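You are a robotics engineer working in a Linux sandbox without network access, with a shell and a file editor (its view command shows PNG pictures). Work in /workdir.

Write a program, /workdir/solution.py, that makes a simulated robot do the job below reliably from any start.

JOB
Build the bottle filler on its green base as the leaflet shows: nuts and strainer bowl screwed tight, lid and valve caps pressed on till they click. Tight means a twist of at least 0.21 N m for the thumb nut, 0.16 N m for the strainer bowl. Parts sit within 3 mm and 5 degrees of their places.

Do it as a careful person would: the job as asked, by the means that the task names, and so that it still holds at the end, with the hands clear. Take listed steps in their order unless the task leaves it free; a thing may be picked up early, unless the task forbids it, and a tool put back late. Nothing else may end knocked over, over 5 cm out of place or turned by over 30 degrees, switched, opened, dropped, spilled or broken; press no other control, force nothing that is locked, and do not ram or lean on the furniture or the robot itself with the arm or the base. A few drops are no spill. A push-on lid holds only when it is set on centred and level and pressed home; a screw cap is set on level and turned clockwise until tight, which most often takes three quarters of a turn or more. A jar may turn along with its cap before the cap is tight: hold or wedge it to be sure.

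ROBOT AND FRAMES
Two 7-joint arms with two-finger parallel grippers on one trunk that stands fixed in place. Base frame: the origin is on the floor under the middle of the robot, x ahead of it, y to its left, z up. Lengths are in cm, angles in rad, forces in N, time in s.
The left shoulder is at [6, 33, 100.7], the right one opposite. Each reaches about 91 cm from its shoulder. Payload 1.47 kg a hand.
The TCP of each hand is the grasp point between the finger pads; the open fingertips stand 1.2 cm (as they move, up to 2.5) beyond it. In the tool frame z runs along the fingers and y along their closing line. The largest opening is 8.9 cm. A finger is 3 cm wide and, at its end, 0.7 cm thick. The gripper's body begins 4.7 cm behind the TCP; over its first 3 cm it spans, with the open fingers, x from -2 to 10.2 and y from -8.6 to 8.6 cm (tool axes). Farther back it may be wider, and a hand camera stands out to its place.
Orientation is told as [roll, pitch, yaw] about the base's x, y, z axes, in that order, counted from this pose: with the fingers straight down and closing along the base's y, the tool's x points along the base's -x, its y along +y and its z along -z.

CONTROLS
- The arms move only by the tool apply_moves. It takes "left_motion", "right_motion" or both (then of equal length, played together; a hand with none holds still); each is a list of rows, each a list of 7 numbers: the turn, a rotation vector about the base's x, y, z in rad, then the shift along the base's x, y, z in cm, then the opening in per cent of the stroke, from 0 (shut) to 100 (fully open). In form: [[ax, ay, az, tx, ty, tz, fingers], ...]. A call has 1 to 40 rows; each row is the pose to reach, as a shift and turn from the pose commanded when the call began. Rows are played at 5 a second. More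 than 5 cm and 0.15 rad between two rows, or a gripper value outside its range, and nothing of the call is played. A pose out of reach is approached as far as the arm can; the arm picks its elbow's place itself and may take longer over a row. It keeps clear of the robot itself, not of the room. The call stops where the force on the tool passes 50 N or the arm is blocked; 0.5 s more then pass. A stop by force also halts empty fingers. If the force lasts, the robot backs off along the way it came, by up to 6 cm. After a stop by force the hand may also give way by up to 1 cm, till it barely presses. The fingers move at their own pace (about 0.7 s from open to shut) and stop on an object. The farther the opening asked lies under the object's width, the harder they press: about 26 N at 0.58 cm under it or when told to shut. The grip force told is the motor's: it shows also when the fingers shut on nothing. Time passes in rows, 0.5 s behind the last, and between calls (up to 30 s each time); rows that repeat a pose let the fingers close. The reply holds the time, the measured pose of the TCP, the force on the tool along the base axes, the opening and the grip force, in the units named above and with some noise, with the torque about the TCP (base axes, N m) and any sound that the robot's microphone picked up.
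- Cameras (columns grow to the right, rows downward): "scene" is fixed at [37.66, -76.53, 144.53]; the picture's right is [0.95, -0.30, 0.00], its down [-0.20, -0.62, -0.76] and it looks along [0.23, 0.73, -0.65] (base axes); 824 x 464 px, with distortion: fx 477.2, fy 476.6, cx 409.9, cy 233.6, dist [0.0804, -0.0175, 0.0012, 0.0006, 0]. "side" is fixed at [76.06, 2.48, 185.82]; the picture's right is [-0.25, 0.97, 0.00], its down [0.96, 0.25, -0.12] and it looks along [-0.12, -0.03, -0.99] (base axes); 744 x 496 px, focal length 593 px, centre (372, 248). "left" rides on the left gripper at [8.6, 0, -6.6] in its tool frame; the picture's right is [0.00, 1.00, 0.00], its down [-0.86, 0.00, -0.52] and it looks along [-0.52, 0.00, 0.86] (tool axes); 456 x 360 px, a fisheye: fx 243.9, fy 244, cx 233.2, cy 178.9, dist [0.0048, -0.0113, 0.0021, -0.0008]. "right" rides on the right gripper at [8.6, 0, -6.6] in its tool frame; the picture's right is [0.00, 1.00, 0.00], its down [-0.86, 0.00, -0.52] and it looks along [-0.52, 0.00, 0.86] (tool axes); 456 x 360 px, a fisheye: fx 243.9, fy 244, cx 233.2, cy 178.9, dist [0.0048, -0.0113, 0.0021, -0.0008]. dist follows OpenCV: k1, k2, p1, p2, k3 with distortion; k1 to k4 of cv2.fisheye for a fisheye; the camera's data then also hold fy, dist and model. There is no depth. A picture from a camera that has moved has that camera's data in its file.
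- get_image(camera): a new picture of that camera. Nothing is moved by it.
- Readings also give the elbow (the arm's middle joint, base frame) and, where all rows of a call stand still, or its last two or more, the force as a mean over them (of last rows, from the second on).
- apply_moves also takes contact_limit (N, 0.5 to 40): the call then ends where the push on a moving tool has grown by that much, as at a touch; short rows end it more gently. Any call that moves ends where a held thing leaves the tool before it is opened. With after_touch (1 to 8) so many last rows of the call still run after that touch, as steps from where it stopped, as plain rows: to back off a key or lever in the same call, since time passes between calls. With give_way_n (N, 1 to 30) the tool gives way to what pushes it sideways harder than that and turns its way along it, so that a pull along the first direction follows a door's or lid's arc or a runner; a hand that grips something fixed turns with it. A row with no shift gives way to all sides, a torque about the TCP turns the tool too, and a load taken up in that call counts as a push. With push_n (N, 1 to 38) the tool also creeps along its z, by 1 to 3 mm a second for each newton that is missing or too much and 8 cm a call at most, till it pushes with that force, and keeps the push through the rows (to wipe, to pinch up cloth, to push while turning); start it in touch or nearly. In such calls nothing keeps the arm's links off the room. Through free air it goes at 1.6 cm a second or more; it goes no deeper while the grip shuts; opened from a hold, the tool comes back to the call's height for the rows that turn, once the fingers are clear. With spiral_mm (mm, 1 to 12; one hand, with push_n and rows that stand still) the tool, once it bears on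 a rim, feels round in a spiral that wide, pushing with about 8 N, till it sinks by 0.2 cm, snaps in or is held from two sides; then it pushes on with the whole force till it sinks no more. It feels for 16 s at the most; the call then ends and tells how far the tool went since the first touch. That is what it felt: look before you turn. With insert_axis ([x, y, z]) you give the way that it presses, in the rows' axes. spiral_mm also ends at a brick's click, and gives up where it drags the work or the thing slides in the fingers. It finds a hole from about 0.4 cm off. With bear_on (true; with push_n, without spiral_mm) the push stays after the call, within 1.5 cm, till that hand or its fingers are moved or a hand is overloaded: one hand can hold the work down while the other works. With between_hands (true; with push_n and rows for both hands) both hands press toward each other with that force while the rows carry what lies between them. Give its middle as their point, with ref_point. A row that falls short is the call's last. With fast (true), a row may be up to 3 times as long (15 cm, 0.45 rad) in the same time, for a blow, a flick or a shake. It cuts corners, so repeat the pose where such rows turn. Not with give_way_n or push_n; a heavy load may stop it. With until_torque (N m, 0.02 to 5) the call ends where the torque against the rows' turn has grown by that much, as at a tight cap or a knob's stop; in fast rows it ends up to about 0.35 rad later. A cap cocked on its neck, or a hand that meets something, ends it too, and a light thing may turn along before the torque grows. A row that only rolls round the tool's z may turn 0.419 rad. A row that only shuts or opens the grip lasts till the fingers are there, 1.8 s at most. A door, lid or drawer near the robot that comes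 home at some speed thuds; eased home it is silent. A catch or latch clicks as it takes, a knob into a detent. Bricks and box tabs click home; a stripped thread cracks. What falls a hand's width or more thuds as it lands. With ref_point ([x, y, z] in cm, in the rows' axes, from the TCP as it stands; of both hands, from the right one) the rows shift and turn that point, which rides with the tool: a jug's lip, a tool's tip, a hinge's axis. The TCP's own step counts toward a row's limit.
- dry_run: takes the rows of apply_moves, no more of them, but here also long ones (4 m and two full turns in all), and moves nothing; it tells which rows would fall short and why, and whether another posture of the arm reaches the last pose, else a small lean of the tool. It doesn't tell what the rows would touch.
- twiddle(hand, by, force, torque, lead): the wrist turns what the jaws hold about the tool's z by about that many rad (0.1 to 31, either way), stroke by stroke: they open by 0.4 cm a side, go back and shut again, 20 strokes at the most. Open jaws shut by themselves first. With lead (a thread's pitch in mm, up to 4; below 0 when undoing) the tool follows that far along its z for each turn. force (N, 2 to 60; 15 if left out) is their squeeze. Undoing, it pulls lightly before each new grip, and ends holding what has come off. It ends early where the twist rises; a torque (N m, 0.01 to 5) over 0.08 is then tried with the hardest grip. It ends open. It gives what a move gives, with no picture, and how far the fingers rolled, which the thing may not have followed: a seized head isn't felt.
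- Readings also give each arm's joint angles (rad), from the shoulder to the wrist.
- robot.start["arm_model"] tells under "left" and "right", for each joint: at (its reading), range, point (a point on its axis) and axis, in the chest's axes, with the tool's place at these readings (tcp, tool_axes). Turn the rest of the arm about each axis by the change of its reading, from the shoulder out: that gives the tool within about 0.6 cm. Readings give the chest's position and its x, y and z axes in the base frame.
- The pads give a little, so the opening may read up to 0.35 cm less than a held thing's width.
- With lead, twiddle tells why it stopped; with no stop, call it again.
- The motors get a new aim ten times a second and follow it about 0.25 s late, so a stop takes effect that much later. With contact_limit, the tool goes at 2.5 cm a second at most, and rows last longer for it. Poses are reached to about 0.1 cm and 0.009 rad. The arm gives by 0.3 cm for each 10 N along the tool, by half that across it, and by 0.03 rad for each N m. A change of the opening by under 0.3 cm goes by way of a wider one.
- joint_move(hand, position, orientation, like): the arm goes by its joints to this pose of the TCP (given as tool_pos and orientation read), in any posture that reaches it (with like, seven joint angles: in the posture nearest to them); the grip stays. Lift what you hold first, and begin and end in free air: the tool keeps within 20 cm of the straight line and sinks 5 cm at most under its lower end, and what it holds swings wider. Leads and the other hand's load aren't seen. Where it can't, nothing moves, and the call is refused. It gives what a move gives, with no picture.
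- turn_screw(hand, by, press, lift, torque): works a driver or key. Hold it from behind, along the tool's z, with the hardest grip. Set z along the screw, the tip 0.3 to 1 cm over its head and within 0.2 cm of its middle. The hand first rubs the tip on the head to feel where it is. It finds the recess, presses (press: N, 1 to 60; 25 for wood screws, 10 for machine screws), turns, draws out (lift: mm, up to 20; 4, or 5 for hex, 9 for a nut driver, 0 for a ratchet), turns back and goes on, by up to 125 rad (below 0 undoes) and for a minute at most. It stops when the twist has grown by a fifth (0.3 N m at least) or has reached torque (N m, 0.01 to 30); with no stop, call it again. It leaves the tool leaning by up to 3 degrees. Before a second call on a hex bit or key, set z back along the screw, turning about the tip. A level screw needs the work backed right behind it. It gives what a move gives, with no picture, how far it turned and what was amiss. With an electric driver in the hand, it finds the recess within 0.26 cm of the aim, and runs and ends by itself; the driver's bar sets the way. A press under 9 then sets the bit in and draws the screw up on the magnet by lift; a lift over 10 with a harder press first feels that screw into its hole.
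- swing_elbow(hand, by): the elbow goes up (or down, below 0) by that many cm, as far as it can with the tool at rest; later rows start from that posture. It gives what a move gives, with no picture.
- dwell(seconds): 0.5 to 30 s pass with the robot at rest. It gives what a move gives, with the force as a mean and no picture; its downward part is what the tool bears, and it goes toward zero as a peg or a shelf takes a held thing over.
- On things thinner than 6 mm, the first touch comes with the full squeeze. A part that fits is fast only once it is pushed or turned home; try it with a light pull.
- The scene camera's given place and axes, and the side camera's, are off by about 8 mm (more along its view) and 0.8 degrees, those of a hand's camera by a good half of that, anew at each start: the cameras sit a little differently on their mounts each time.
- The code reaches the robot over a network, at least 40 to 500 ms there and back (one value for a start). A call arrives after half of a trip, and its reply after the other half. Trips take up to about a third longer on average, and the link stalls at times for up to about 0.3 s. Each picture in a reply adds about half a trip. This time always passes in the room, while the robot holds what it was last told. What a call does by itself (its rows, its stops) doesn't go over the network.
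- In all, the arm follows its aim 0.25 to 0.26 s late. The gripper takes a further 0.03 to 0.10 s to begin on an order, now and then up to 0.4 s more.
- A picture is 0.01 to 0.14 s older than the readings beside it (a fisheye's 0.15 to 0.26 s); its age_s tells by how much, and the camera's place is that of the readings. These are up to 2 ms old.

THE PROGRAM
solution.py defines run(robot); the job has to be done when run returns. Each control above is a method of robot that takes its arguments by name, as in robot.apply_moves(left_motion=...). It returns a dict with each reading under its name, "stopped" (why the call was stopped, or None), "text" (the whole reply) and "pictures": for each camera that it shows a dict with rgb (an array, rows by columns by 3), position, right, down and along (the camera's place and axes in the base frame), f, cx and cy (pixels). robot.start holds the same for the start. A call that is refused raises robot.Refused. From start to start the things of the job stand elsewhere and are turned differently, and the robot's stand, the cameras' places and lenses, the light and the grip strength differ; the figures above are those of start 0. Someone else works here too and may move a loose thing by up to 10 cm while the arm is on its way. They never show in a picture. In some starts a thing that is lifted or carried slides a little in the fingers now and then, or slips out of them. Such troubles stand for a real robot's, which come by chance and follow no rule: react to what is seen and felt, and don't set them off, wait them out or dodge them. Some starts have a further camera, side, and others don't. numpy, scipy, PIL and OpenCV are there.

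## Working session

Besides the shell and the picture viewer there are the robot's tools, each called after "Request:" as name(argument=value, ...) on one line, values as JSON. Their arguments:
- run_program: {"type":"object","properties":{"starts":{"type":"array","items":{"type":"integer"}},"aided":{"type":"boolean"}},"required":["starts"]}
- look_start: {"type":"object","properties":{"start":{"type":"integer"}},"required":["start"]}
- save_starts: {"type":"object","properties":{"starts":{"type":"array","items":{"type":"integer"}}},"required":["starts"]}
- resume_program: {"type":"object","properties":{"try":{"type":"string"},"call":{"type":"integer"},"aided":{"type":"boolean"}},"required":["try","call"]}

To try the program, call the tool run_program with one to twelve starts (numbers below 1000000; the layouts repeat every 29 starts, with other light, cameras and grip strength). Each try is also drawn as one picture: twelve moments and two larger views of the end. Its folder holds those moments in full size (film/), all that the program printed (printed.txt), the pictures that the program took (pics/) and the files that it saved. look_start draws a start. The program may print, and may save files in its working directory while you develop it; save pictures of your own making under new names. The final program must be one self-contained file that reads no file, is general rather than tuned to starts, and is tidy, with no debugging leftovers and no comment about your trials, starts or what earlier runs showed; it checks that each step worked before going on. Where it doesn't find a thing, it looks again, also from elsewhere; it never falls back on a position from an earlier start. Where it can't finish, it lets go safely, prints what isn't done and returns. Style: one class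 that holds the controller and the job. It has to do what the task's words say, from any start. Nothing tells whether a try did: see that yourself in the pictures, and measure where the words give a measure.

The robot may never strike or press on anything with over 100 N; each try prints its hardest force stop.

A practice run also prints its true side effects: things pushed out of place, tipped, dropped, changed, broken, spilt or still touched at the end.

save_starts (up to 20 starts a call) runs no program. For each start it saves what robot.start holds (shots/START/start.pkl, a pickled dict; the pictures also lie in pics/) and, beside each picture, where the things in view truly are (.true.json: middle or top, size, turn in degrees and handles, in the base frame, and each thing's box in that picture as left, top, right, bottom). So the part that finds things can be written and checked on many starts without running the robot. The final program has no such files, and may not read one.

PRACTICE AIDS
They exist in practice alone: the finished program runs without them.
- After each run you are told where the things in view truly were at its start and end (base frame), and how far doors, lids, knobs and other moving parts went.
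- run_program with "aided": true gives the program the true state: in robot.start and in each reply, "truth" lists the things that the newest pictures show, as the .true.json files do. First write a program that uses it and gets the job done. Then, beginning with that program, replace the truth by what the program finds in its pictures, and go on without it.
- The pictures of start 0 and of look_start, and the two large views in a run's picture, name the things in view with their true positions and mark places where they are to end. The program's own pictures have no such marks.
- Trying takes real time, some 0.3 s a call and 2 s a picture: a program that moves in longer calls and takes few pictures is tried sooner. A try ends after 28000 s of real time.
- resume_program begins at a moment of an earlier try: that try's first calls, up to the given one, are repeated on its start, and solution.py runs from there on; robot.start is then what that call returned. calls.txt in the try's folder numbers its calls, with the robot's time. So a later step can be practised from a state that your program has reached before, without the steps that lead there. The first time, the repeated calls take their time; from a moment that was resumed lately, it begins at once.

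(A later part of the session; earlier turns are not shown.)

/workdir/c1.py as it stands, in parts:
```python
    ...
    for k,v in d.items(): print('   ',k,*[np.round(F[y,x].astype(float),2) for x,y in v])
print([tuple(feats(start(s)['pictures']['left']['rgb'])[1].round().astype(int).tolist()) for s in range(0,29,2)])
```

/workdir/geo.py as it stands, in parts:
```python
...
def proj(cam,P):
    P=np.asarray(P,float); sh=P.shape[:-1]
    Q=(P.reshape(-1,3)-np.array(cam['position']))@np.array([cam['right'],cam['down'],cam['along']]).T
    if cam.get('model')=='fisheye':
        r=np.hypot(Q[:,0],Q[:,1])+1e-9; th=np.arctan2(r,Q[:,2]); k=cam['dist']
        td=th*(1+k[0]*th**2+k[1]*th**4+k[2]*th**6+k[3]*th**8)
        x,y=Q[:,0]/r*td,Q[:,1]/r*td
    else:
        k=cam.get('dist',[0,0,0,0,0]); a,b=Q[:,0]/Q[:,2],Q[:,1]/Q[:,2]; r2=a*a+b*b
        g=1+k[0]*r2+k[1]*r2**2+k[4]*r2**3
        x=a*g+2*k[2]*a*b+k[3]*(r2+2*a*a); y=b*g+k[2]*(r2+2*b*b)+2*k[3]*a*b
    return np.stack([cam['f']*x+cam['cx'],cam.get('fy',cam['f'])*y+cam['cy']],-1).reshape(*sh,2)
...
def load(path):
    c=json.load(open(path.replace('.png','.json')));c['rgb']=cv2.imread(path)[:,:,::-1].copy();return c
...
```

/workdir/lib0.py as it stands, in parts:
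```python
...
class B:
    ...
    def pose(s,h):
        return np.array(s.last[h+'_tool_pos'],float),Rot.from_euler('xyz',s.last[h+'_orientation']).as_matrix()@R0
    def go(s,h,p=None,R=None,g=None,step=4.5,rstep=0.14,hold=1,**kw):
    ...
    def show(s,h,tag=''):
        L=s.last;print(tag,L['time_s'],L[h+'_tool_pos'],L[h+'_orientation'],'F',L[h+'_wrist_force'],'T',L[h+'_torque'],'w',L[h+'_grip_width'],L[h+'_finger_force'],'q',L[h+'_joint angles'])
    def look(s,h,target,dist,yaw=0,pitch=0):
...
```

```bash
mkdir -p /workdir/src; cd /workdir/src; cat > a_head.py <<'E'
"""Builds the bottle filler on its green base, in the order of the leaflet.

The hand cameras are calibrated on the base. Parts are found by their colour and
measured by fitting their edges: on the bench, in the fingers and once in place.
Lengths are in cm; yaw, tilt and lean are in degrees.
"""
from types import SimpleNamespace as Record

import cv2
import numpy as np
from scipy.ndimage import gaussian_filter1d
from scipy.optimize import least_squares
from scipy.spatial.transform import Rotation

HANDS = ("left", "right")
UP = np.array([0.0, 0.0, 1.0])
FINGERS_DOWN = np.diag([-1.0, 1.0, -1.0])
STROKE = 8.9


def frame(position=(0, 0, 0), turn=(0, 0, 0)):
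    """A pose from a position and turns about x, y and z."""
    pose = np.eye(4)
    pose[:3, :3] = Rotation.from_euler("xyz", turn, degrees=True).as_matrix()
    pose[:3, 3] = position
    return pose


def tool_frame(position, yaw, tilt=0.0, roll=0.0):
    """A hand's pose. With a tilt above 0 the fingers point toward the camera's side."""
    pose = frame(position, (roll, tilt, yaw))
    pose[:3, :3] = pose[:3, :3] @ FINGERS_DOWN
    return pose


def tool_angles(pose):
    roll, tilt, yaw = Rotation.from_matrix(pose[:3, :3] @ FINGERS_DOWN).as_euler("xyz", degrees=True)
    return np.array([yaw % 360, tilt, roll])


def nudge(step):
    """A pose from a shift and a rotation vector."""
    pose = np.eye(4)
    pose[:3, :3] = Rotation.from_rotvec(np.array(step[3:6], float)).as_matrix()
    pose[:3, 3] = step[:3]
    return pose


def shifted(pose, by):
    pose = pose.copy()
    pose[:3, 3] += by
    return pose


def place(pose, points):
    return np.asarray(points) @ pose[:3, :3].T + pose[:3, 3]


def inverse(pose):
    return np.linalg.inv(pose)


def yaw_of(pose):
    return np.degrees(np.arctan2(pose[1, 0], pose[0, 0]))


def lean_of(pose):
    return np.degrees(np.arccos(np.clip(pose[2, 2], -1, 1)))


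def box(hx, hy, z0, z1, x=0.0, y=0.0):
    """A solid: middle, half sizes and whether it is round."""
    return x, y, (z0 + z1) / 2, hx, hy, (z1 - z0) / 2, False


def drum(radius, z0, z1, x=0.0, y=0.0):
    return x, y, (z0 + z1) / 2, radius, radius, (z1 - z0) / 2, True


def line(start, end, spacing=0.4):
    """Points along an edge, each with the edge's direction."""
    start, end = np.array(start, float), np.array(end, float)
    length = np.linalg.norm(end - start)
    count = max(2, int(length / spacing))
    points = start + (end - start) * ((np.arange(count) + 1) / (count + 1))[:, None]
    return np.hstack([points, np.tile((end - start) / length, (count, 1))])


def ring(radius, z, x=0.0, y=0.0, spacing=0.22):
    angle = np.linspace(0, 2 * np.pi, max(8, int(2 * np.pi * radius / spacing)), endpoint=False)
    cos, sin, zero = np.cos(angle), np.sin(angle), 0 * angle
    return np.column_stack([x + radius * cos, y + radius * sin, z + zero, -sin, cos, zero])


def oblong(hx, hy, z, x=0.0, y=0.0, spacing=0.4):
    corners = [(x + a * hx, y + b * hy, z) for a, b in ((1, 1), (-1, 1), (-1, -1), (1, -1))]
    return np.vstack([line(corners[i - 1], corners[i], spacing) for i in range(4)])


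def outline(solid, z, grow=0.0, spacing=1.0):
    x, y, _, hx, hy, _, is_round = solid
    if is_round:
        return ring(hx + grow, z, x, y, spacing)[:, :3]
    corners = [(x + a * (hx + grow), y + b * (hy + grow), z) for a in (-1, 1) for b in (-1, 1)]
    return np.vstack([corners, oblong(hx + grow, hy + grow, z, x, y, spacing)[:, :3]])


def skin(solid, spacing=1.2, grow=0.0):
    """Points on a solid's surface."""
    x, y, z, _, _, hz, _ = solid
    hz = max(hz + grow, 0.0)
    levels = np.linspace(z - hz, z + hz, 2 + int(2 * hz / spacing))
    return np.vstack([outline(solid, level, grow, spacing) for level in levels] + [[x, y, z - hz], [x, y, z + hz]])


def distance(solids, points):
    """How far each point lies outside the nearest solid; below 0 inside."""
    offset = np.abs(points[..., None, :] - solids[:, :3])
    radius = solids[:, 3] * solids[:, 6]
    ex, ey = offset[..., 0] - solids[:, 3] + radius, offset[..., 1] - solids[:, 4] + radius
    flat = np.hypot(np.maximum(ex, 0), np.maximum(ey, 0)) + np.minimum(np.maximum(ex, ey), 0) - radius
    high = offset[..., 2] - solids[:, 5]
    return (np.hypot(np.maximum(flat, 0), np.maximum(high, 0)) + np.minimum(np.maximum(flat, high), 0)).min(-1)


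def hidden(solids, eye, points, grow):
    """Whether a solid lies between each point and the eye."""
    ray = (eye - points)[:, None] + 1e-9
    start = points[:, None] - solids[:, :3]
    half = solids[:, 3:6] + grow
    first, second = (-half - start) / ray, (half - start) / ray
    enter, leave = np.minimum(first, second).max(-1), np.maximum(first, second).min(-1)
    a = (ray[..., :2] ** 2).sum(-1)
    b = (ray[..., :2] * start[..., :2]).sum(-1)
    root = np.sqrt(np.maximum(b * b - a * ((start[..., :2] ** 2).sum(-1) - half[:, 0] ** 2), 0))
    is_round = solids[:, 6] > 0
    enter = np.where(is_round, np.maximum(enter, (-b - root) / a), enter)
    leave = np.where(is_round, np.minimum(leave, (-b + root) / a), leave)
    return ((leave > np.maximum(enter, 0)) & (enter < 1)).any(1)


def fingertip(opening):
    """How far the fingertips stand beyond the TCP: the fingers swing on links."""
    return np.sqrt(5.5 ** 2 - (opening / 2 - 0.9) ** 2) - 3.0


def hand_solids(opening):
    """The fingers, body and camera of a hand, in its tool frame."""
    tip, inner = fingertip(opening), opening / 2
    solids = []
    for side in (-1, 1):
        solids += [box(1.55, 0.37, tip - 4.0, tip, y=side * (inner + 0.37)),
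                   box(1.0, 0.35, tip - 4.0, tip - 1.1, y=side * (inner + 1.0)),
                   box(1.5, 0.95, tip - 7.0, tip - 4.0, y=side * (inner + 1.0)),
                   box(0.9, 0.8, tip - 7.0, tip - 4.6, y=side * (inner + 2.5)),
                   box(0.8, 0.8, tip - 8.0, tip - 5.8, y=side * (inner + 3.9))]
    return solids + [box(2.7, 5.2, -9.0, -4.7, x=0.3), box(3.6, 5.0, -15.0, -9.0), drum(4.4, -28.0, -15.0),
                     box(1.3, 2.0, -12.0, -8.3, x=-4.3), box(1.9, 1.7, -10.0, -6.3, x=9.3)]


def kind(name, colour, solids, edges, walls=(), patch=None, rest=None, turns=(0,), width=None, hold_above=None):
    """A sort of thing, with its origin under its middle and its length along y.

    edges and walls (radius, from, to) are what a camera sees of it; patch is the solid that shows
    its colour; turns are the yaws at which it looks the same (None: all); width is what the fingers
    span, and hold_above the height on it that they have to stay above.
    """
    patch = patch or solids[0]
    spacing = max(0.8, max(patch[3:6]) / 4)
    return Record(name=name, colour=colour, solids=np.array(solids, float), edges=np.vstack(edges), walls=walls,
                  skin=np.vstack([skin(solid) for solid in solids]), core=skin(patch, spacing, -0.2),
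                  halo=np.array([outline(patch, patch[2] + side * patch[5], 0.7, spacing) for side in (-1, 1)]),
                  height=max(solid[2] + solid[5] for solid in solids), rest=frame() if rest is None else rest,
                  turns=turns, width=width, hold_above=hold_above)


SOCKETS = {"left": 13.5, "right": -13.5}
STATIONS = (-9.0, -3.5, 2.0)
INLET = 7.6
PLATE = 0.8

BASE = kind("base", "green",
            [box(4.5, 17, 0, PLATE), box(3.4, 8.4, PLATE, 1.35, y=-3.5)]
            + [box(1.8, 1.8, PLATE, 4.0, y=y) for y in SOCKETS.values()],
            [oblong(4.48, 17, PLATE, spacing=0.6), oblong(0.83, 2.83, PLATE, -2.19, 8.41, 0.3),
             oblong(3.39, 8.45, 1.35, y=-3.55, spacing=0.8), oblong(3.03, 8.08, 1.35, y=-3.55, spacing=0.8)]
            + [oblong(half, half, 4.0, y=y) for y in SOCKETS.values() for half in (1.79, 1.37)]
            + [ring(0.33, PLATE + 0.08, x, y) for x in (-3.5, 3.5) for y in (-16.1, 16.1)])
LEAFLET = kind("leaflet", "white", [box(14.9, 20.8, -0.4, 0, x=14.9)], [oblong(14.9, 20.8, 0, x=14.9, spacing=0.8)],
               rest=frame((0, 0, 0.6), (0, -60, 0)))
RACK = kind("rack", "brown", [box(2.0, 7.4, 0, 7.0), box(2.0, 5.3, 0, 3.4, y=12.6)],
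            [oblong(2.0, 7.4, 7.0), oblong(2.0, 5.3, 3.4, y=12.6)]
            + [ring(1.27, 8.3, y=y) for y in (-4.8, 0, 4.8)])
PAN = kind("drip pan", "orange", [box(2.8, 7.8, 0, 1.8)], [oblong(2.75, 7.75, 1.75)],
           turns=(0, 180), width=5.6, hold_above=0.85)
NEST = kind("bottle nest", "dark", [box(2.4, 7.4, 0, 2.8)],
            [oblong(2.39, 7.39, 2.75)] + [ring(1.67, 2.8, y=y, spacing=0.35) for y in (-5.5, 0, 5.5)],
            turns=(0, 180), width=4.8, hold_above=1.85)
BOTTLE = kind("bottle", "pale", [drum(1.5, 0, 5.4), drum(1.15, 5.4, 6.6), drum(0.92, 6.6, 8.2)],
              [ring(1.5, 2.95), ring(1.5, 5.15), ring(0.9, 8.2)], walls=[(1.5, 0.4, 5.2), (0.92, 7.0, 8.1)],
              turns=None, width=3.0, hold_above=3.2)
COLUMN = kind("column", "white", [box(1.25, 1.25, 0, 13), drum(0.4, 13, 17)],
              [oblong(1.23, 1.23, 12.95, spacing=0.25), ring(0.36, 16.9)]
              + [line((x, y, 0), (x, y, 13), 0.6) for x in (-1.23, 1.23) for y in (-1.23, 1.23)],
              walls=[(0.4, 13.2, 16.8)], turns=(0, 90, 180, 270), width=2.5, hold_above=10.6)
MANIFOLD = kind("manifold", "white", [box(1.8, 15.5, 0, 2.55), drum(0.85, 2.55, 3.8, y=INLET)],
                [oblong(1.82, 15.52, 2.52, spacing=0.6), ring(0.56, 3.75, y=INLET), ring(0.85, 3.7, y=INLET)]
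                + [ring(0.55, 2.55, y=y) for y in SOCKETS.values()] + [ring(1.02, 2.55, y=y) for y in STATIONS],
                patch=box(1.8, 15.5, 2.3, 2.55), width=3.6, hold_above=0.35)
NUT = kind("thumb nut", "dark", [drum(1.52, 0, 1.7)], [ring(1.48, 1.58), ring(0.38, 1.7), ring(1.48, 0.15)],
           walls=[(1.52, 0.2, 1.5)], turns=None, width=3.05, hold_above=0.3)
BOWL = kind("strainer bowl", "pale", [drum(2.6, 1.4, 5.9), drum(1.9, 0, 1.4)],
            [ring(2.6, 5.85), ring(2.38, 5.9), ring(1.9, 0.05)], walls=[(2.6, 1.8, 5.7)],
            turns=None, width=5.2, hold_above=2.4)
STRAINER = kind("strainer", "orange", [drum(2.2, 0, 3.8)], [ring(2.17, 3.72), ring(1.88, 3.75), ring(2.2, 3.15)],
                walls=[(2.15, 0.4, 3.4)], patch=drum(2.2, 3.5, 3.8), turns=None, width=4.4, hold_above=2.7)
LID = kind("lid", "blue", [drum(2.87, 0, 1.3), drum(0.6, 1.3, 3.6)],
           [ring(2.85, 1.22), ring(2.87, 0.03), ring(0.33, 3.6)], walls=[(2.87, 0.1, 1.1), (0.56, 1.6, 3.4)],
           turns=None, width=5.74, hold_above=0.25)
SPOUT = kind("spout", "brass", [drum(1.3, 6.0, 7.4), drum(0.5, 7.4, 8.6), drum(0.9, 3.2, 6.0), drum(0.4, 0, 3.2)],
             [ring(1.26, 7.33), ring(0.47, 8.5), ring(1.3, 6.03)], walls=[(1.3, 6.1, 7.2), (0.5, 7.5, 8.4)],
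             turns=None, width=2.6, hold_above=6.25)
CAP = kind("valve cap", "red", [drum(1.48, 0.6, 2.0), drum(1.1, 0, 0.6)], [ring(1.46, 1.8), ring(1.46, 0.65)],
           walls=[(1.47, 0.7, 1.7)], turns=None, width=2.95, hold_above=0.65)

ON_BENCH = np.array([0.4, 0.4, 0, 0, 0, 0.03])
E
cat > b_see.py <<'E'


class BottleFiller:
    """Sees, moves the arms and does the job."""

    def __init__(self, robot):
        self.robot = robot
        self.reading = robot.start
        self.random = np.random.default_rng(0)
        self.bench = 74.0
        self.things = []
        self.base = None
        self.mount_error = {hand: np.eye(4) for hand in HANDS}
        self.mount = {hand: inverse(self.measured(hand)) @ self.camera_pose(robot.start["pictures"][hand])
                      for hand in HANDS}
        self.aim = {hand: self.measured(hand) for hand in HANDS}
        self.opening = {hand: STROKE for hand in HANDS}
        self.held = {hand: None for hand in HANDS}

    # ---------------------------------------------------------------- pictures

    def measured(self, hand):
        roll, tilt, yaw = np.degrees(self.reading[hand + "_orientation"])
        return tool_frame(self.reading[hand + "_tool_pos"], yaw, tilt, roll)

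    @staticmethod
    def camera_pose(picture):
        axes = np.array([picture["right"], picture["down"], picture["along"]]).T
        return nudge([*picture["position"], *Rotation.from_matrix(axes).as_rotvec()])

    def look(self, hand):
        picture = self.robot.get_image(camera=hand)["pictures"][hand]
        return self.make_view(hand, picture, self.reading[hand + "_grip_width"])

    def make_view(self, hand, picture, opening):
        rgb = np.asarray(picture["rgb"], np.float32)
        rows, columns = np.indices(rgb.shape[:2])
        lit = np.hypot(columns - picture["cx"], rows - picture["cy"]) < 0.95 * picture["f"]
        lit[:4] = lit[-4:] = lit[:, :4] = lit[:, -4:] = False
        told = self.camera_pose(picture)
        return Record(hand=hand, lens=picture, told=told, tool=told @ inverse(self.mount[hand]), lit=lit,
                      fingers=np.array(hand_solids(opening)[:11], float), colours=self.sort_colours(rgb),
                      tone=cv2.GaussianBlur(np.sqrt(rgb * 255), (0, 0), 0.6))

    @staticmethod
    def sort_colours(rgb):
        """Masks of the parts' colours, judged against the bench's wood so that the light doesn't matter."""
        rgb = cv2.GaussianBlur(rgb, (0, 0), 0.7) + 6
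        r, g, b = rgb.transpose(2, 0, 1)
        wood = (r > 1.03 * g) & (r < 1.4 * g) & (g > 1.15 * b) & (g < 1.6 * b) & (r > 60)
        ratio = np.log(rgb / np.median(rgb[wood if wood.sum() > 500 else r > 0], axis=0))
        light, red, blue = ratio.mean(2), ratio[..., 0] - ratio[..., 1], ratio[..., 2] - ratio[..., 1]
        return {"red": (red > 0.45) & (blue > 0.0),
                "orange": (red > 0.28) & (blue < -0.1) & (red > -0.4 * blue),
                "brass": (blue < -0.4) & (red < -0.4 * blue),
                "brown": (red > 0.08) & (red < 0.4) & (blue < -0.05) & (light < -0.1),
                "green": (red < -0.33) & (blue < 0.24),
                "blue": (red < -0.3) & (blue > 0.45),
                "pale": (red < -0.18) & (blue > 0.19) & (blue < 0.52) & (light > -0.6),
                "dark": (light < -0.45) & (np.abs(red + 0.1) < 0.2) & (blue > 0.04) & (blue < 0.4),
                "white": (light > 0.05) & (blue > 0.07) & (red > -0.2) & (red < -0.02)}

    def eye(self, view):
        return view.told @ self.mount_error[view.hand]

    def project(self, view, points, eye=None):
        local = place(inverse(self.eye(view) if eye is None else eye), points)
        across = np.hypot(local[..., 0], local[..., 1]) + 1e-9
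        angle = np.arctan2(across, local[..., 2])
        lens = view.lens
        bent = angle * np.polyval([*lens["dist"][::-1], 1], np.minimum(angle, 1.3) ** 2) / across
        return np.stack([lens["f"] * local[..., 0] * bent + lens["cx"],
                         lens["fy"] * local[..., 1] * bent + lens["cy"]], -1)

    @staticmethod
    def pick_pixels(mask, pixels):
        pixels = np.rint(pixels).astype(int)
        return mask[np.clip(pixels[..., 1], 0, mask.shape[0] - 1), np.clip(pixels[..., 0], 0, mask.shape[1] - 1)]

    def in_sight(self, view, points, of=None):
        """Which points the camera sees past the fingers and past all things but the given one."""
        eye = self.eye(view)[:3, 3]
        seen = self.pick_pixels(view.lit, self.project(view, points))
        blocks = [(view.fingers, view.tool, 0.12)]
        blocks += [(thing.kind.solids, thing.pose, -0.05) for thing in self.things if thing is not of]
        for solids, pose, grow in blocks:
            back = inverse(pose)
            seen &= ~hidden(solids, place(back, eye), place(back, points), grow)
        return seen

    # ---------------------------------------------------------------- measuring by edges

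    def visible_edges(self, view, thing, pose):
        """The thing's edges and outlines that this view shows, in the thing's frame."""
        eye = place(inverse(pose), self.eye(view)[:3, 3])
        edges, away = [thing.kind.edges], np.hypot(eye[0], eye[1])
        for radius, z0, z1 in thing.kind.walls:
            for side in (-1, 1) if away > 1.5 * radius else ():
                angle = np.arctan2(eye[1], eye[0]) + side * np.arccos(radius / away)
                x, y = radius * np.cos(angle), radius * np.sin(angle)
                edges.append(line((x, y, z0), (x, y, z1), 0.25))
        edges = np.vstack(edges)
        shown = ~hidden(thing.kind.solids, eye, edges[:, :3], -0.16)
        return edges[shown & self.in_sight(view, place(pose, edges[:, :3]), thing)]

    def edge_profiles(self, view, edges, pose, reach):
        """The picture's contrast across each edge point, in half pixels out to reach on both sides."""
        pixels = self.project(view, place(pose, edges[:, :3]))
        along = self.project(view, place(pose, edges[:, :3] + 0.02 * edges[:, 3:])) - pixels
        along /= np.linalg.norm(along, axis=1, keepdims=True) + 1e-9
        across = along[:, ::-1] * (-1, 1)
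        steps = np.arange(-2 * reach - 1, 2 * reach + 2) / 2
        tone = 0
        for side in (-1, 0, 1):
            at = ((pixels + side * along)[:, None] + across[:, None] * steps[:, None]).astype(np.float32)
            tone = tone + cv2.remap(view.tone, at[..., 0], at[..., 1], cv2.INTER_LINEAR) / 3
        return pixels, across, np.linalg.norm(tone[:, 2:] - tone[:, :-2], axis=2)

    def match_edges(self, view, edges, pose, reach):
        """The nearest clear edge of the picture for each point: pixel, normal and whether there is one."""
        pixels, across, contrast = self.edge_profiles(view, edges, pose, reach)
        steps = np.arange(-2 * reach + 1, 2 * reach) / 2
        before, here, after = contrast[:, :-2], contrast[:, 1:-1], contrast[:, 2:]
        peaks = here * (here >= np.maximum(before, after)) * (here > 3) * np.exp(-1.4 * (steps / reach) ** 2)
        best = np.arange(len(edges)), peaks.argmax(1)
        bend = before[best] - 2 * here[best] + after[best] - 1e-9
        offset = steps[best[1]] + np.clip(0.25 * (before[best] - after[best]) / bend, -0.5, 0.5)
        return pixels + across * offset[:, None], across, peaks.max(1) > 0

    def fit(self, view, thing, doubt, axes=None, start=None):
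        """Fits a thing's edges to a picture. doubt says how far it may have shifted and turned along
        the axes (the base's, at the thing's middle, unless given). Returns the pose, the share of edge
        points that agree, and how sure each of the six motions is."""
        start = thing.pose if start is None else start
        axes = frame(place(start, thing.kind.solids[0, :3])) if axes is None else axes
        free = np.diag(doubt)[np.flatnonzero(doubt)]
        local = inverse(axes) @ start

        def posed(amounts):
            return axes @ nudge(amounts @ free) @ local

        def slopes(edges, across, amounts):
            pixels = [self.project(view, place(posed(amounts + step), edges[:, :3]))
                      for step in np.vstack([0 * amounts, 0.01 * np.eye(len(free))])]
            return np.array([((other - pixels[0]) * across).sum(1) / 0.01 for other in pixels[1:]]).T, pixels[0]

        amounts = np.zeros(len(free))
        for scale in (1.0, 0.4, 0.15):
            edges = self.visible_edges(view, thing, posed(amounts))
            if len(edges) < 12:
                return Record(pose=start, agree=0.0, count=0, doubt=doubt)
            _, across, contrast = self.edge_profiles(view, edges, posed(amounts), 24)
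            slope, _ = slopes(edges, across, amounts)
            blur = max(0.6, scale * np.median(np.linalg.norm(slope, axis=1)) / 5)
            contrast = gaussian_filter1d(contrast / (contrast + 15), 2 * blur, axis=1)
            trials = scale * self.random.normal(size=(1500, len(free)))
            trials[0] = 0
            steps = np.clip(np.rint(48 + 2 * trials @ slope.T).astype(int), 0, 96)
            score = contrast[np.arange(len(edges)), steps].mean(1) - 0.003 * ((amounts + trials) ** 2).sum(1)
            amounts = amounts + trials[score.argmax()]
        for reach in (3, 2, 2):
            found, across, good = self.match_edges(view, edges, posed(amounts), reach)
            for _ in range(3):
                slope, pixels = slopes(edges, across, amounts)
                miss = ((found - pixels) * across).sum(1)
                weight = good / (1 + (miss / 0.7) ** 2)
                normal = slope.T @ (slope * weight[:, None]) + np.eye(len(free))
                amounts = amounts + np.linalg.solve(normal, slope.T @ (weight * miss) - amounts)
        return Record(pose=posed(amounts), agree=np.mean(good & (np.abs(miss) < 1.1)), count=len(edges),
                      doubt=np.sqrt(np.diag(np.linalg.inv(normal))) @ free)

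    # ---------------------------------------------------------------- finding by colour

    def spots(self, view, sort, rest=None, yaws=None):
        """Poses on the bench where the view shows a patch of this sort's colour and size, best first."""
        rest = sort.rest if rest is None else rest
        if yaws is None:
            yaws = (0,) if sort.turns is None else np.arange(-32, 33, 2)
        clear = view.lit.astype(np.uint8)
        for solid in view.fingers:
            corners = self.project(view, place(view.tool, skin(solid, 2.0, 0.15)))
            cv2.fillConvexPoly(clear, cv2.convexHull(np.rint(corners).astype(np.int32)), 0)
        clear = clear > 0
        colour = view.colours[sort.colour] & clear
        step = max(0.3, sort.solids[0, 4] / 25)
        grid = np.mgrid[46:100:step, -60:58:step, self.bench:self.bench + 0.5].reshape(3, -1).T
        core, halo = place(rest, sort.core), place(rest, sort.halo)
        probes = core[::len(core) // 6].mean(0) * 0.4 + core[::len(core) // 6] * 0.6
        grid = grid[self.pick_pixels(colour, self.project(view, grid[:, None] + probes)).mean(1) > 0.4]
        if not len(grid):
            return []
        scores = []
        for yaw in yaws:
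            turn = frame(turn=(0, 0, yaw))
            inside = self.project(view, grid[:, None] + place(turn, core))
            around = self.pick_pixels(colour, self.project(view, grid[:, None, None] + place(turn, halo)))
            shown = np.maximum(self.pick_pixels(clear, inside).sum(1), (0.3 if sort is LEAFLET else 0.75) * len(core))
            scores.append(self.pick_pixels(colour, inside).sum(1) / shown - around.all(1).mean(1))
        scores = np.array(scores)
        turns, scores = np.array(yaws)[scores.argmax(0)], scores.max(0)
        found = []
        while scores.max() > 0.5 and len(found) < 6:
            best = scores.argmax()
            near = np.linalg.norm(grid - grid[best], axis=1) < 1.6 * sort.solids[0, 3]
            top = near & (scores > scores[best] - 0.03)
            found.append((scores[best], frame(grid[top].mean(0), (0, 0, turns[best])) @ rest))
            scores[near] = 0
        return found

    def find(self, view, sort, rest=None, yaws=None):
        """Things of this sort that the view shows and that aren't known yet."""
        found = []
        for score, pose in self.spots(view, sort, rest, yaws):
            thing = Record(kind=sort, pose=pose, fitted=False)
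            for _ in range(2):
                result = self.fit(view, thing, ON_BENCH * (1, 1, 1, 1, 1, sort.turns is not None))
                thing.pose = result.pose
            core = place(thing.pose, sort.core)
            thing.score = score + result.agree
            thing.result = result
            overlaps = any(distance(other.kind.solids, place(inverse(other.pose), core)).min() < -0.3
                           for other in self.things + found)
            if result.agree > 0.45 and not overlaps and self.in_sight(view, core).mean() > (0.25 if sort is LEAFLET else 0.6):
                found.append(thing)
        return found

    # ---------------------------------------------------------------- calibration

    def calibrate(self, views):
        """Finds the base's pose and how each camera really sits on its hand."""
        base, matches = self.base, []
        for view in views:
            result = self.fit(view, base, np.array([0.7, 0.7, 0.7, 0, 0, 0.01]))
            result = self.fit(view, base, np.array([0.2, 0.2, 0.3, 0.01, 0.01, 0.01]), start=result.pose)
            print('  view', view.hand, np.round(result.pose[:3, 3], 2), round(result.agree, 2), result.count)
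            if result.agree > 0.5:
                edges = self.visible_edges(view, base, result.pose)
                matches.append((view, edges, *self.match_edges(view, edges, result.pose, 2)))

        def misses(values):
            pose = frame(values[:3], (0, 0, values[3]))
            errors = dict(zip(HANDS, (nudge(values[4:10]), nudge(values[10:]))))
            parts = [values[4:] / np.tile([1.0, 1.0, 1.0, 0.02, 0.02, 0.02], 2)]
            for view, edges, found, across, good in matches:
                pixels = self.project(view, place(pose, edges[:, :3]), view.told @ errors[view.hand])
                parts.append(((pixels - found) * across).sum(1)[good])
            return np.concatenate(parts)

        values = np.array([*base.pose[:3, 3], yaw_of(base.pose)] + [0.0] * 12)
        for scale in (3.0, 0.6, 0.5):
            values = least_squares(misses, values, loss="cauchy", f_scale=scale, x_scale="jac").x
            base.pose = frame(values[:3], (0, 0, values[3]))
            self.mount_error = dict(zip(HANDS, (nudge(values[4:10]), nudge(values[10:]))))
            matches = [(view, edges, *self.match_edges(view, edges, base.pose, 2)) for view, edges, *_ in matches]
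        self.bench = values[2]
        print('calibration', np.round(values, 3), np.median(np.abs(misses(values))))
        return all(sum(match[0].hand == hand for match in matches) >= 3 for hand in HANDS)
E
cd ..; cat > dev.py <<'E'
import glob,time,sys,json,pickle
import geo
exec(''.join(open(f).read() for f in sorted(glob.glob('/workdir/src/[a-y]_*.py'))))
np.set_printoptions(suppress=True,precision=2,linewidth=200)
def mk(s=0):
    return BottleFiller(Record(start=geo.start(s),Refused=RuntimeError))
def V(j,run,n,opening=8.9):
    f=glob.glob(f'/workdir/runs/{run:03d}_*/pics/{n:03d}_*.png')[0]
    return j.make_view('left' if 'left' in f else 'right',geo.load(f),opening)
def overlay(j,v,things,s=2,crop=None,gain=1.4,label=''):
    im=cv2.resize(np.clip(v.lens['rgb'][:,:,::-1]*float(gain),0,255).astype(np.uint8),None,fx=s,fy=s,interpolation=cv2.INTER_CUBIC)
    for t in things:
        e=j.visible_edges(v,t,t.pose)
        for u in j.project(v,place(t.pose,e[:,:3])): cv2.circle(im,tuple(np.round(((u+.5)*s-.5)*16).astype(int).tolist()),13,(0,255,0) if t.kind.colour in('red','orange') else (255,0,255),-1,cv2.LINE_AA,4)
    if crop:
        u=((j.project(v,place(things[0].pose,things[0].kind.solids[0,:3]))+.5)*s)
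        im=cv2.getRectSubPix(im,(crop,crop),(float(u[0]),float(u[1])))
    cv2.putText(im,label,(3,12),0,.45,(0,255,255),1)
    return im
def sheet(ims,out='v/a.png',cols=2):
    ims=list(ims)
    while len(ims)%cols: ims.append(ims[0]*0)
    cv2.imwrite(out,np.vstack([np.hstack(ims[i:i+cols]) for i in range(0,len(ims),cols)]))
E
cat > t1.py <<'E'
from dev import *
j=mk(4)
t=time.time()
vs=[V(j,7,n) for n in(8,13,18,21,33,38,43,45)]
f=j.find(vs[0],BASE);print([(x.pose[:3,3],x.score) for x in f],time.time()-t)
j.base=f[0];j.things=[j.base]
print(j.calibrate(vs),time.time()-t)
ov=[V(j,7,25),V(j,7,6),V(j,7,30),V(j,5,44),vs[0],vs[4]]
for k in (LEAFLET,RACK,PAN,NEST,MANIFOLD,BOWL,LID,BOTTLE,STRAINER,NUT,CAP):
    t=time.time();allf=[]
    for i,v in enumerate(ov):
        for x in j.find(v,k):
            print(k.name,i,x.pose[:3,3],round(yaw_of(x.pose),1),round(x.score-x.result.agree,2),round(x.result.agree,2),x.result.count);allf.append(x)
    for x in sorted(allf,key=lambda x:-x.score):
        if all(np.linalg.norm(x.pose[:3,3]-y.pose[:3,3])>2.5 for y in j.things): j.things.append(x)
    print('   t',round(time.time()-t,1))
sheet([overlay(j,v,j.things) for v in ov[:4]])
pickle.dump((j.mount_error,j.bench,[(t.kind.name,t.pose) for t in j.things]),open('/tmp/w4.pkl','wb'))
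E
python3 t1.py
```

```text
[(array([69.68,  1.17, 74.  ]), np.float64(1.927441435959842)), (array([69.71, -8.93, 74.  ]), np.float64(1.2834410497453976))] 6.289422035217285
  view left [69.69  1.16 74.12] 0.95 346
  view left [69.43  1.31 74.11] 0.94 392
  view left [69.3   1.21 74.12] 0.93 336
  view left [69.21  1.07 74.1 ] 0.85 414
  view right [69.12  1.51 74.16] 0.93 344
  view right [69.81  1.44 74.08] 0.94 406
  view right [69.96  0.93 73.91] 0.89 307
  view right [69.64  0.7  73.74] 0.85 413
calibration [69.47  1.09 74.    0.22  0.09 -0.31  0.17 -0.01  0.01 -0.    0.25  0.29  0.06 -0.    0.    0.  ] 0.30702828254858744
True 10.359265327453613
leaflet 0 [98.71 48.08 74.6 ] -22.5 0.81 0.47 62
leaflet 0 [90.16 25.39 74.6 ] 1.0 0.79 0.62 84
leaflet 1 [87.65 30.12 74.6 ] -0.6 0.86 0.9 50
leaflet 5 [53.57 11.8  74.6 ] 4.7 0.88 0.71 65
   t 1.2
rack 2 [ 72.87 -37.12  74.  ] 2.5 0.91 0.55 225
rack 3 [ 73.01 -37.46  74.  ] -0.8 0.95 0.77 261
   t 10.1
   t 2.1
bottle nest 0 [65.54 33.04 74.  ] 5.5 0.92 0.91 138
bottle nest 3 [ 48.41 -28.26  74.  ] 1.0 0.63 0.52 122
   t 10.2
manifold 2 [ 58.64 -13.57  74.  ] 5.3 0.58 0.57 195
manifold 3 [ 49.12 -51.5   74.  ] 0.5 0.6 0.54 185
   t 4.4
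   t 2.0
lid 2 [ 61.76 -45.86  74.  ] 0.0 0.73 0.96 158
lid 3 [ 61.68 -46.05  74.  ] 0.0 0.9 0.91 161
   t 0.9
bottle 0 [78.77 23.76 74.  ] 0.0 0.98 0.83 137
bottle 0 [73.61 22.86 74.  ] 0.0 0.9 0.75 101
bottle 0 [73.35 37.86 74.  ] 0.0 0.76 0.93 86
bottle 3 [ 56.74 -24.46  74.  ] 0.0 0.57 0.5 121
   t 1.1
strainer 2 [ 55.85 -32.89  74.  ] 0.0 0.69 0.66 180
strainer 3 [ 55.84 -33.06  74.  ] 0.0 1.0 0.73 183
   t 0.8
thumb nut 0 [79.73 15.14 74.  ] 0.0 0.97 0.86 87
thumb nut 0 [79.16 -9.45 74.  ] 0.0 0.75 0.76 88
thumb nut 2 [78.99 -9.6  74.  ] 0.0 0.84 0.83 87
   t 1.4
valve cap 2 [ 65.44 -25.06  74.  ] 0.0 1.0 1.0 77
valve cap 2 [ 65.79 -31.94  74.  ] 0.0 0.94 0.89 75
valve cap 2 [ 59.84 -39.15  74.  ] 0.0 0.91 0.95 74
valve cap 3 [ 59.84 -39.29  74.  ] 0.0 1.0 0.97 77
valve cap 3 [ 65.78 -32.14  74.  ] 0.0 1.0 0.91 74
valve cap 3 [ 65.43 -25.24  74.  ] 0.0 0.97 0.92 74
   t 1.0
```

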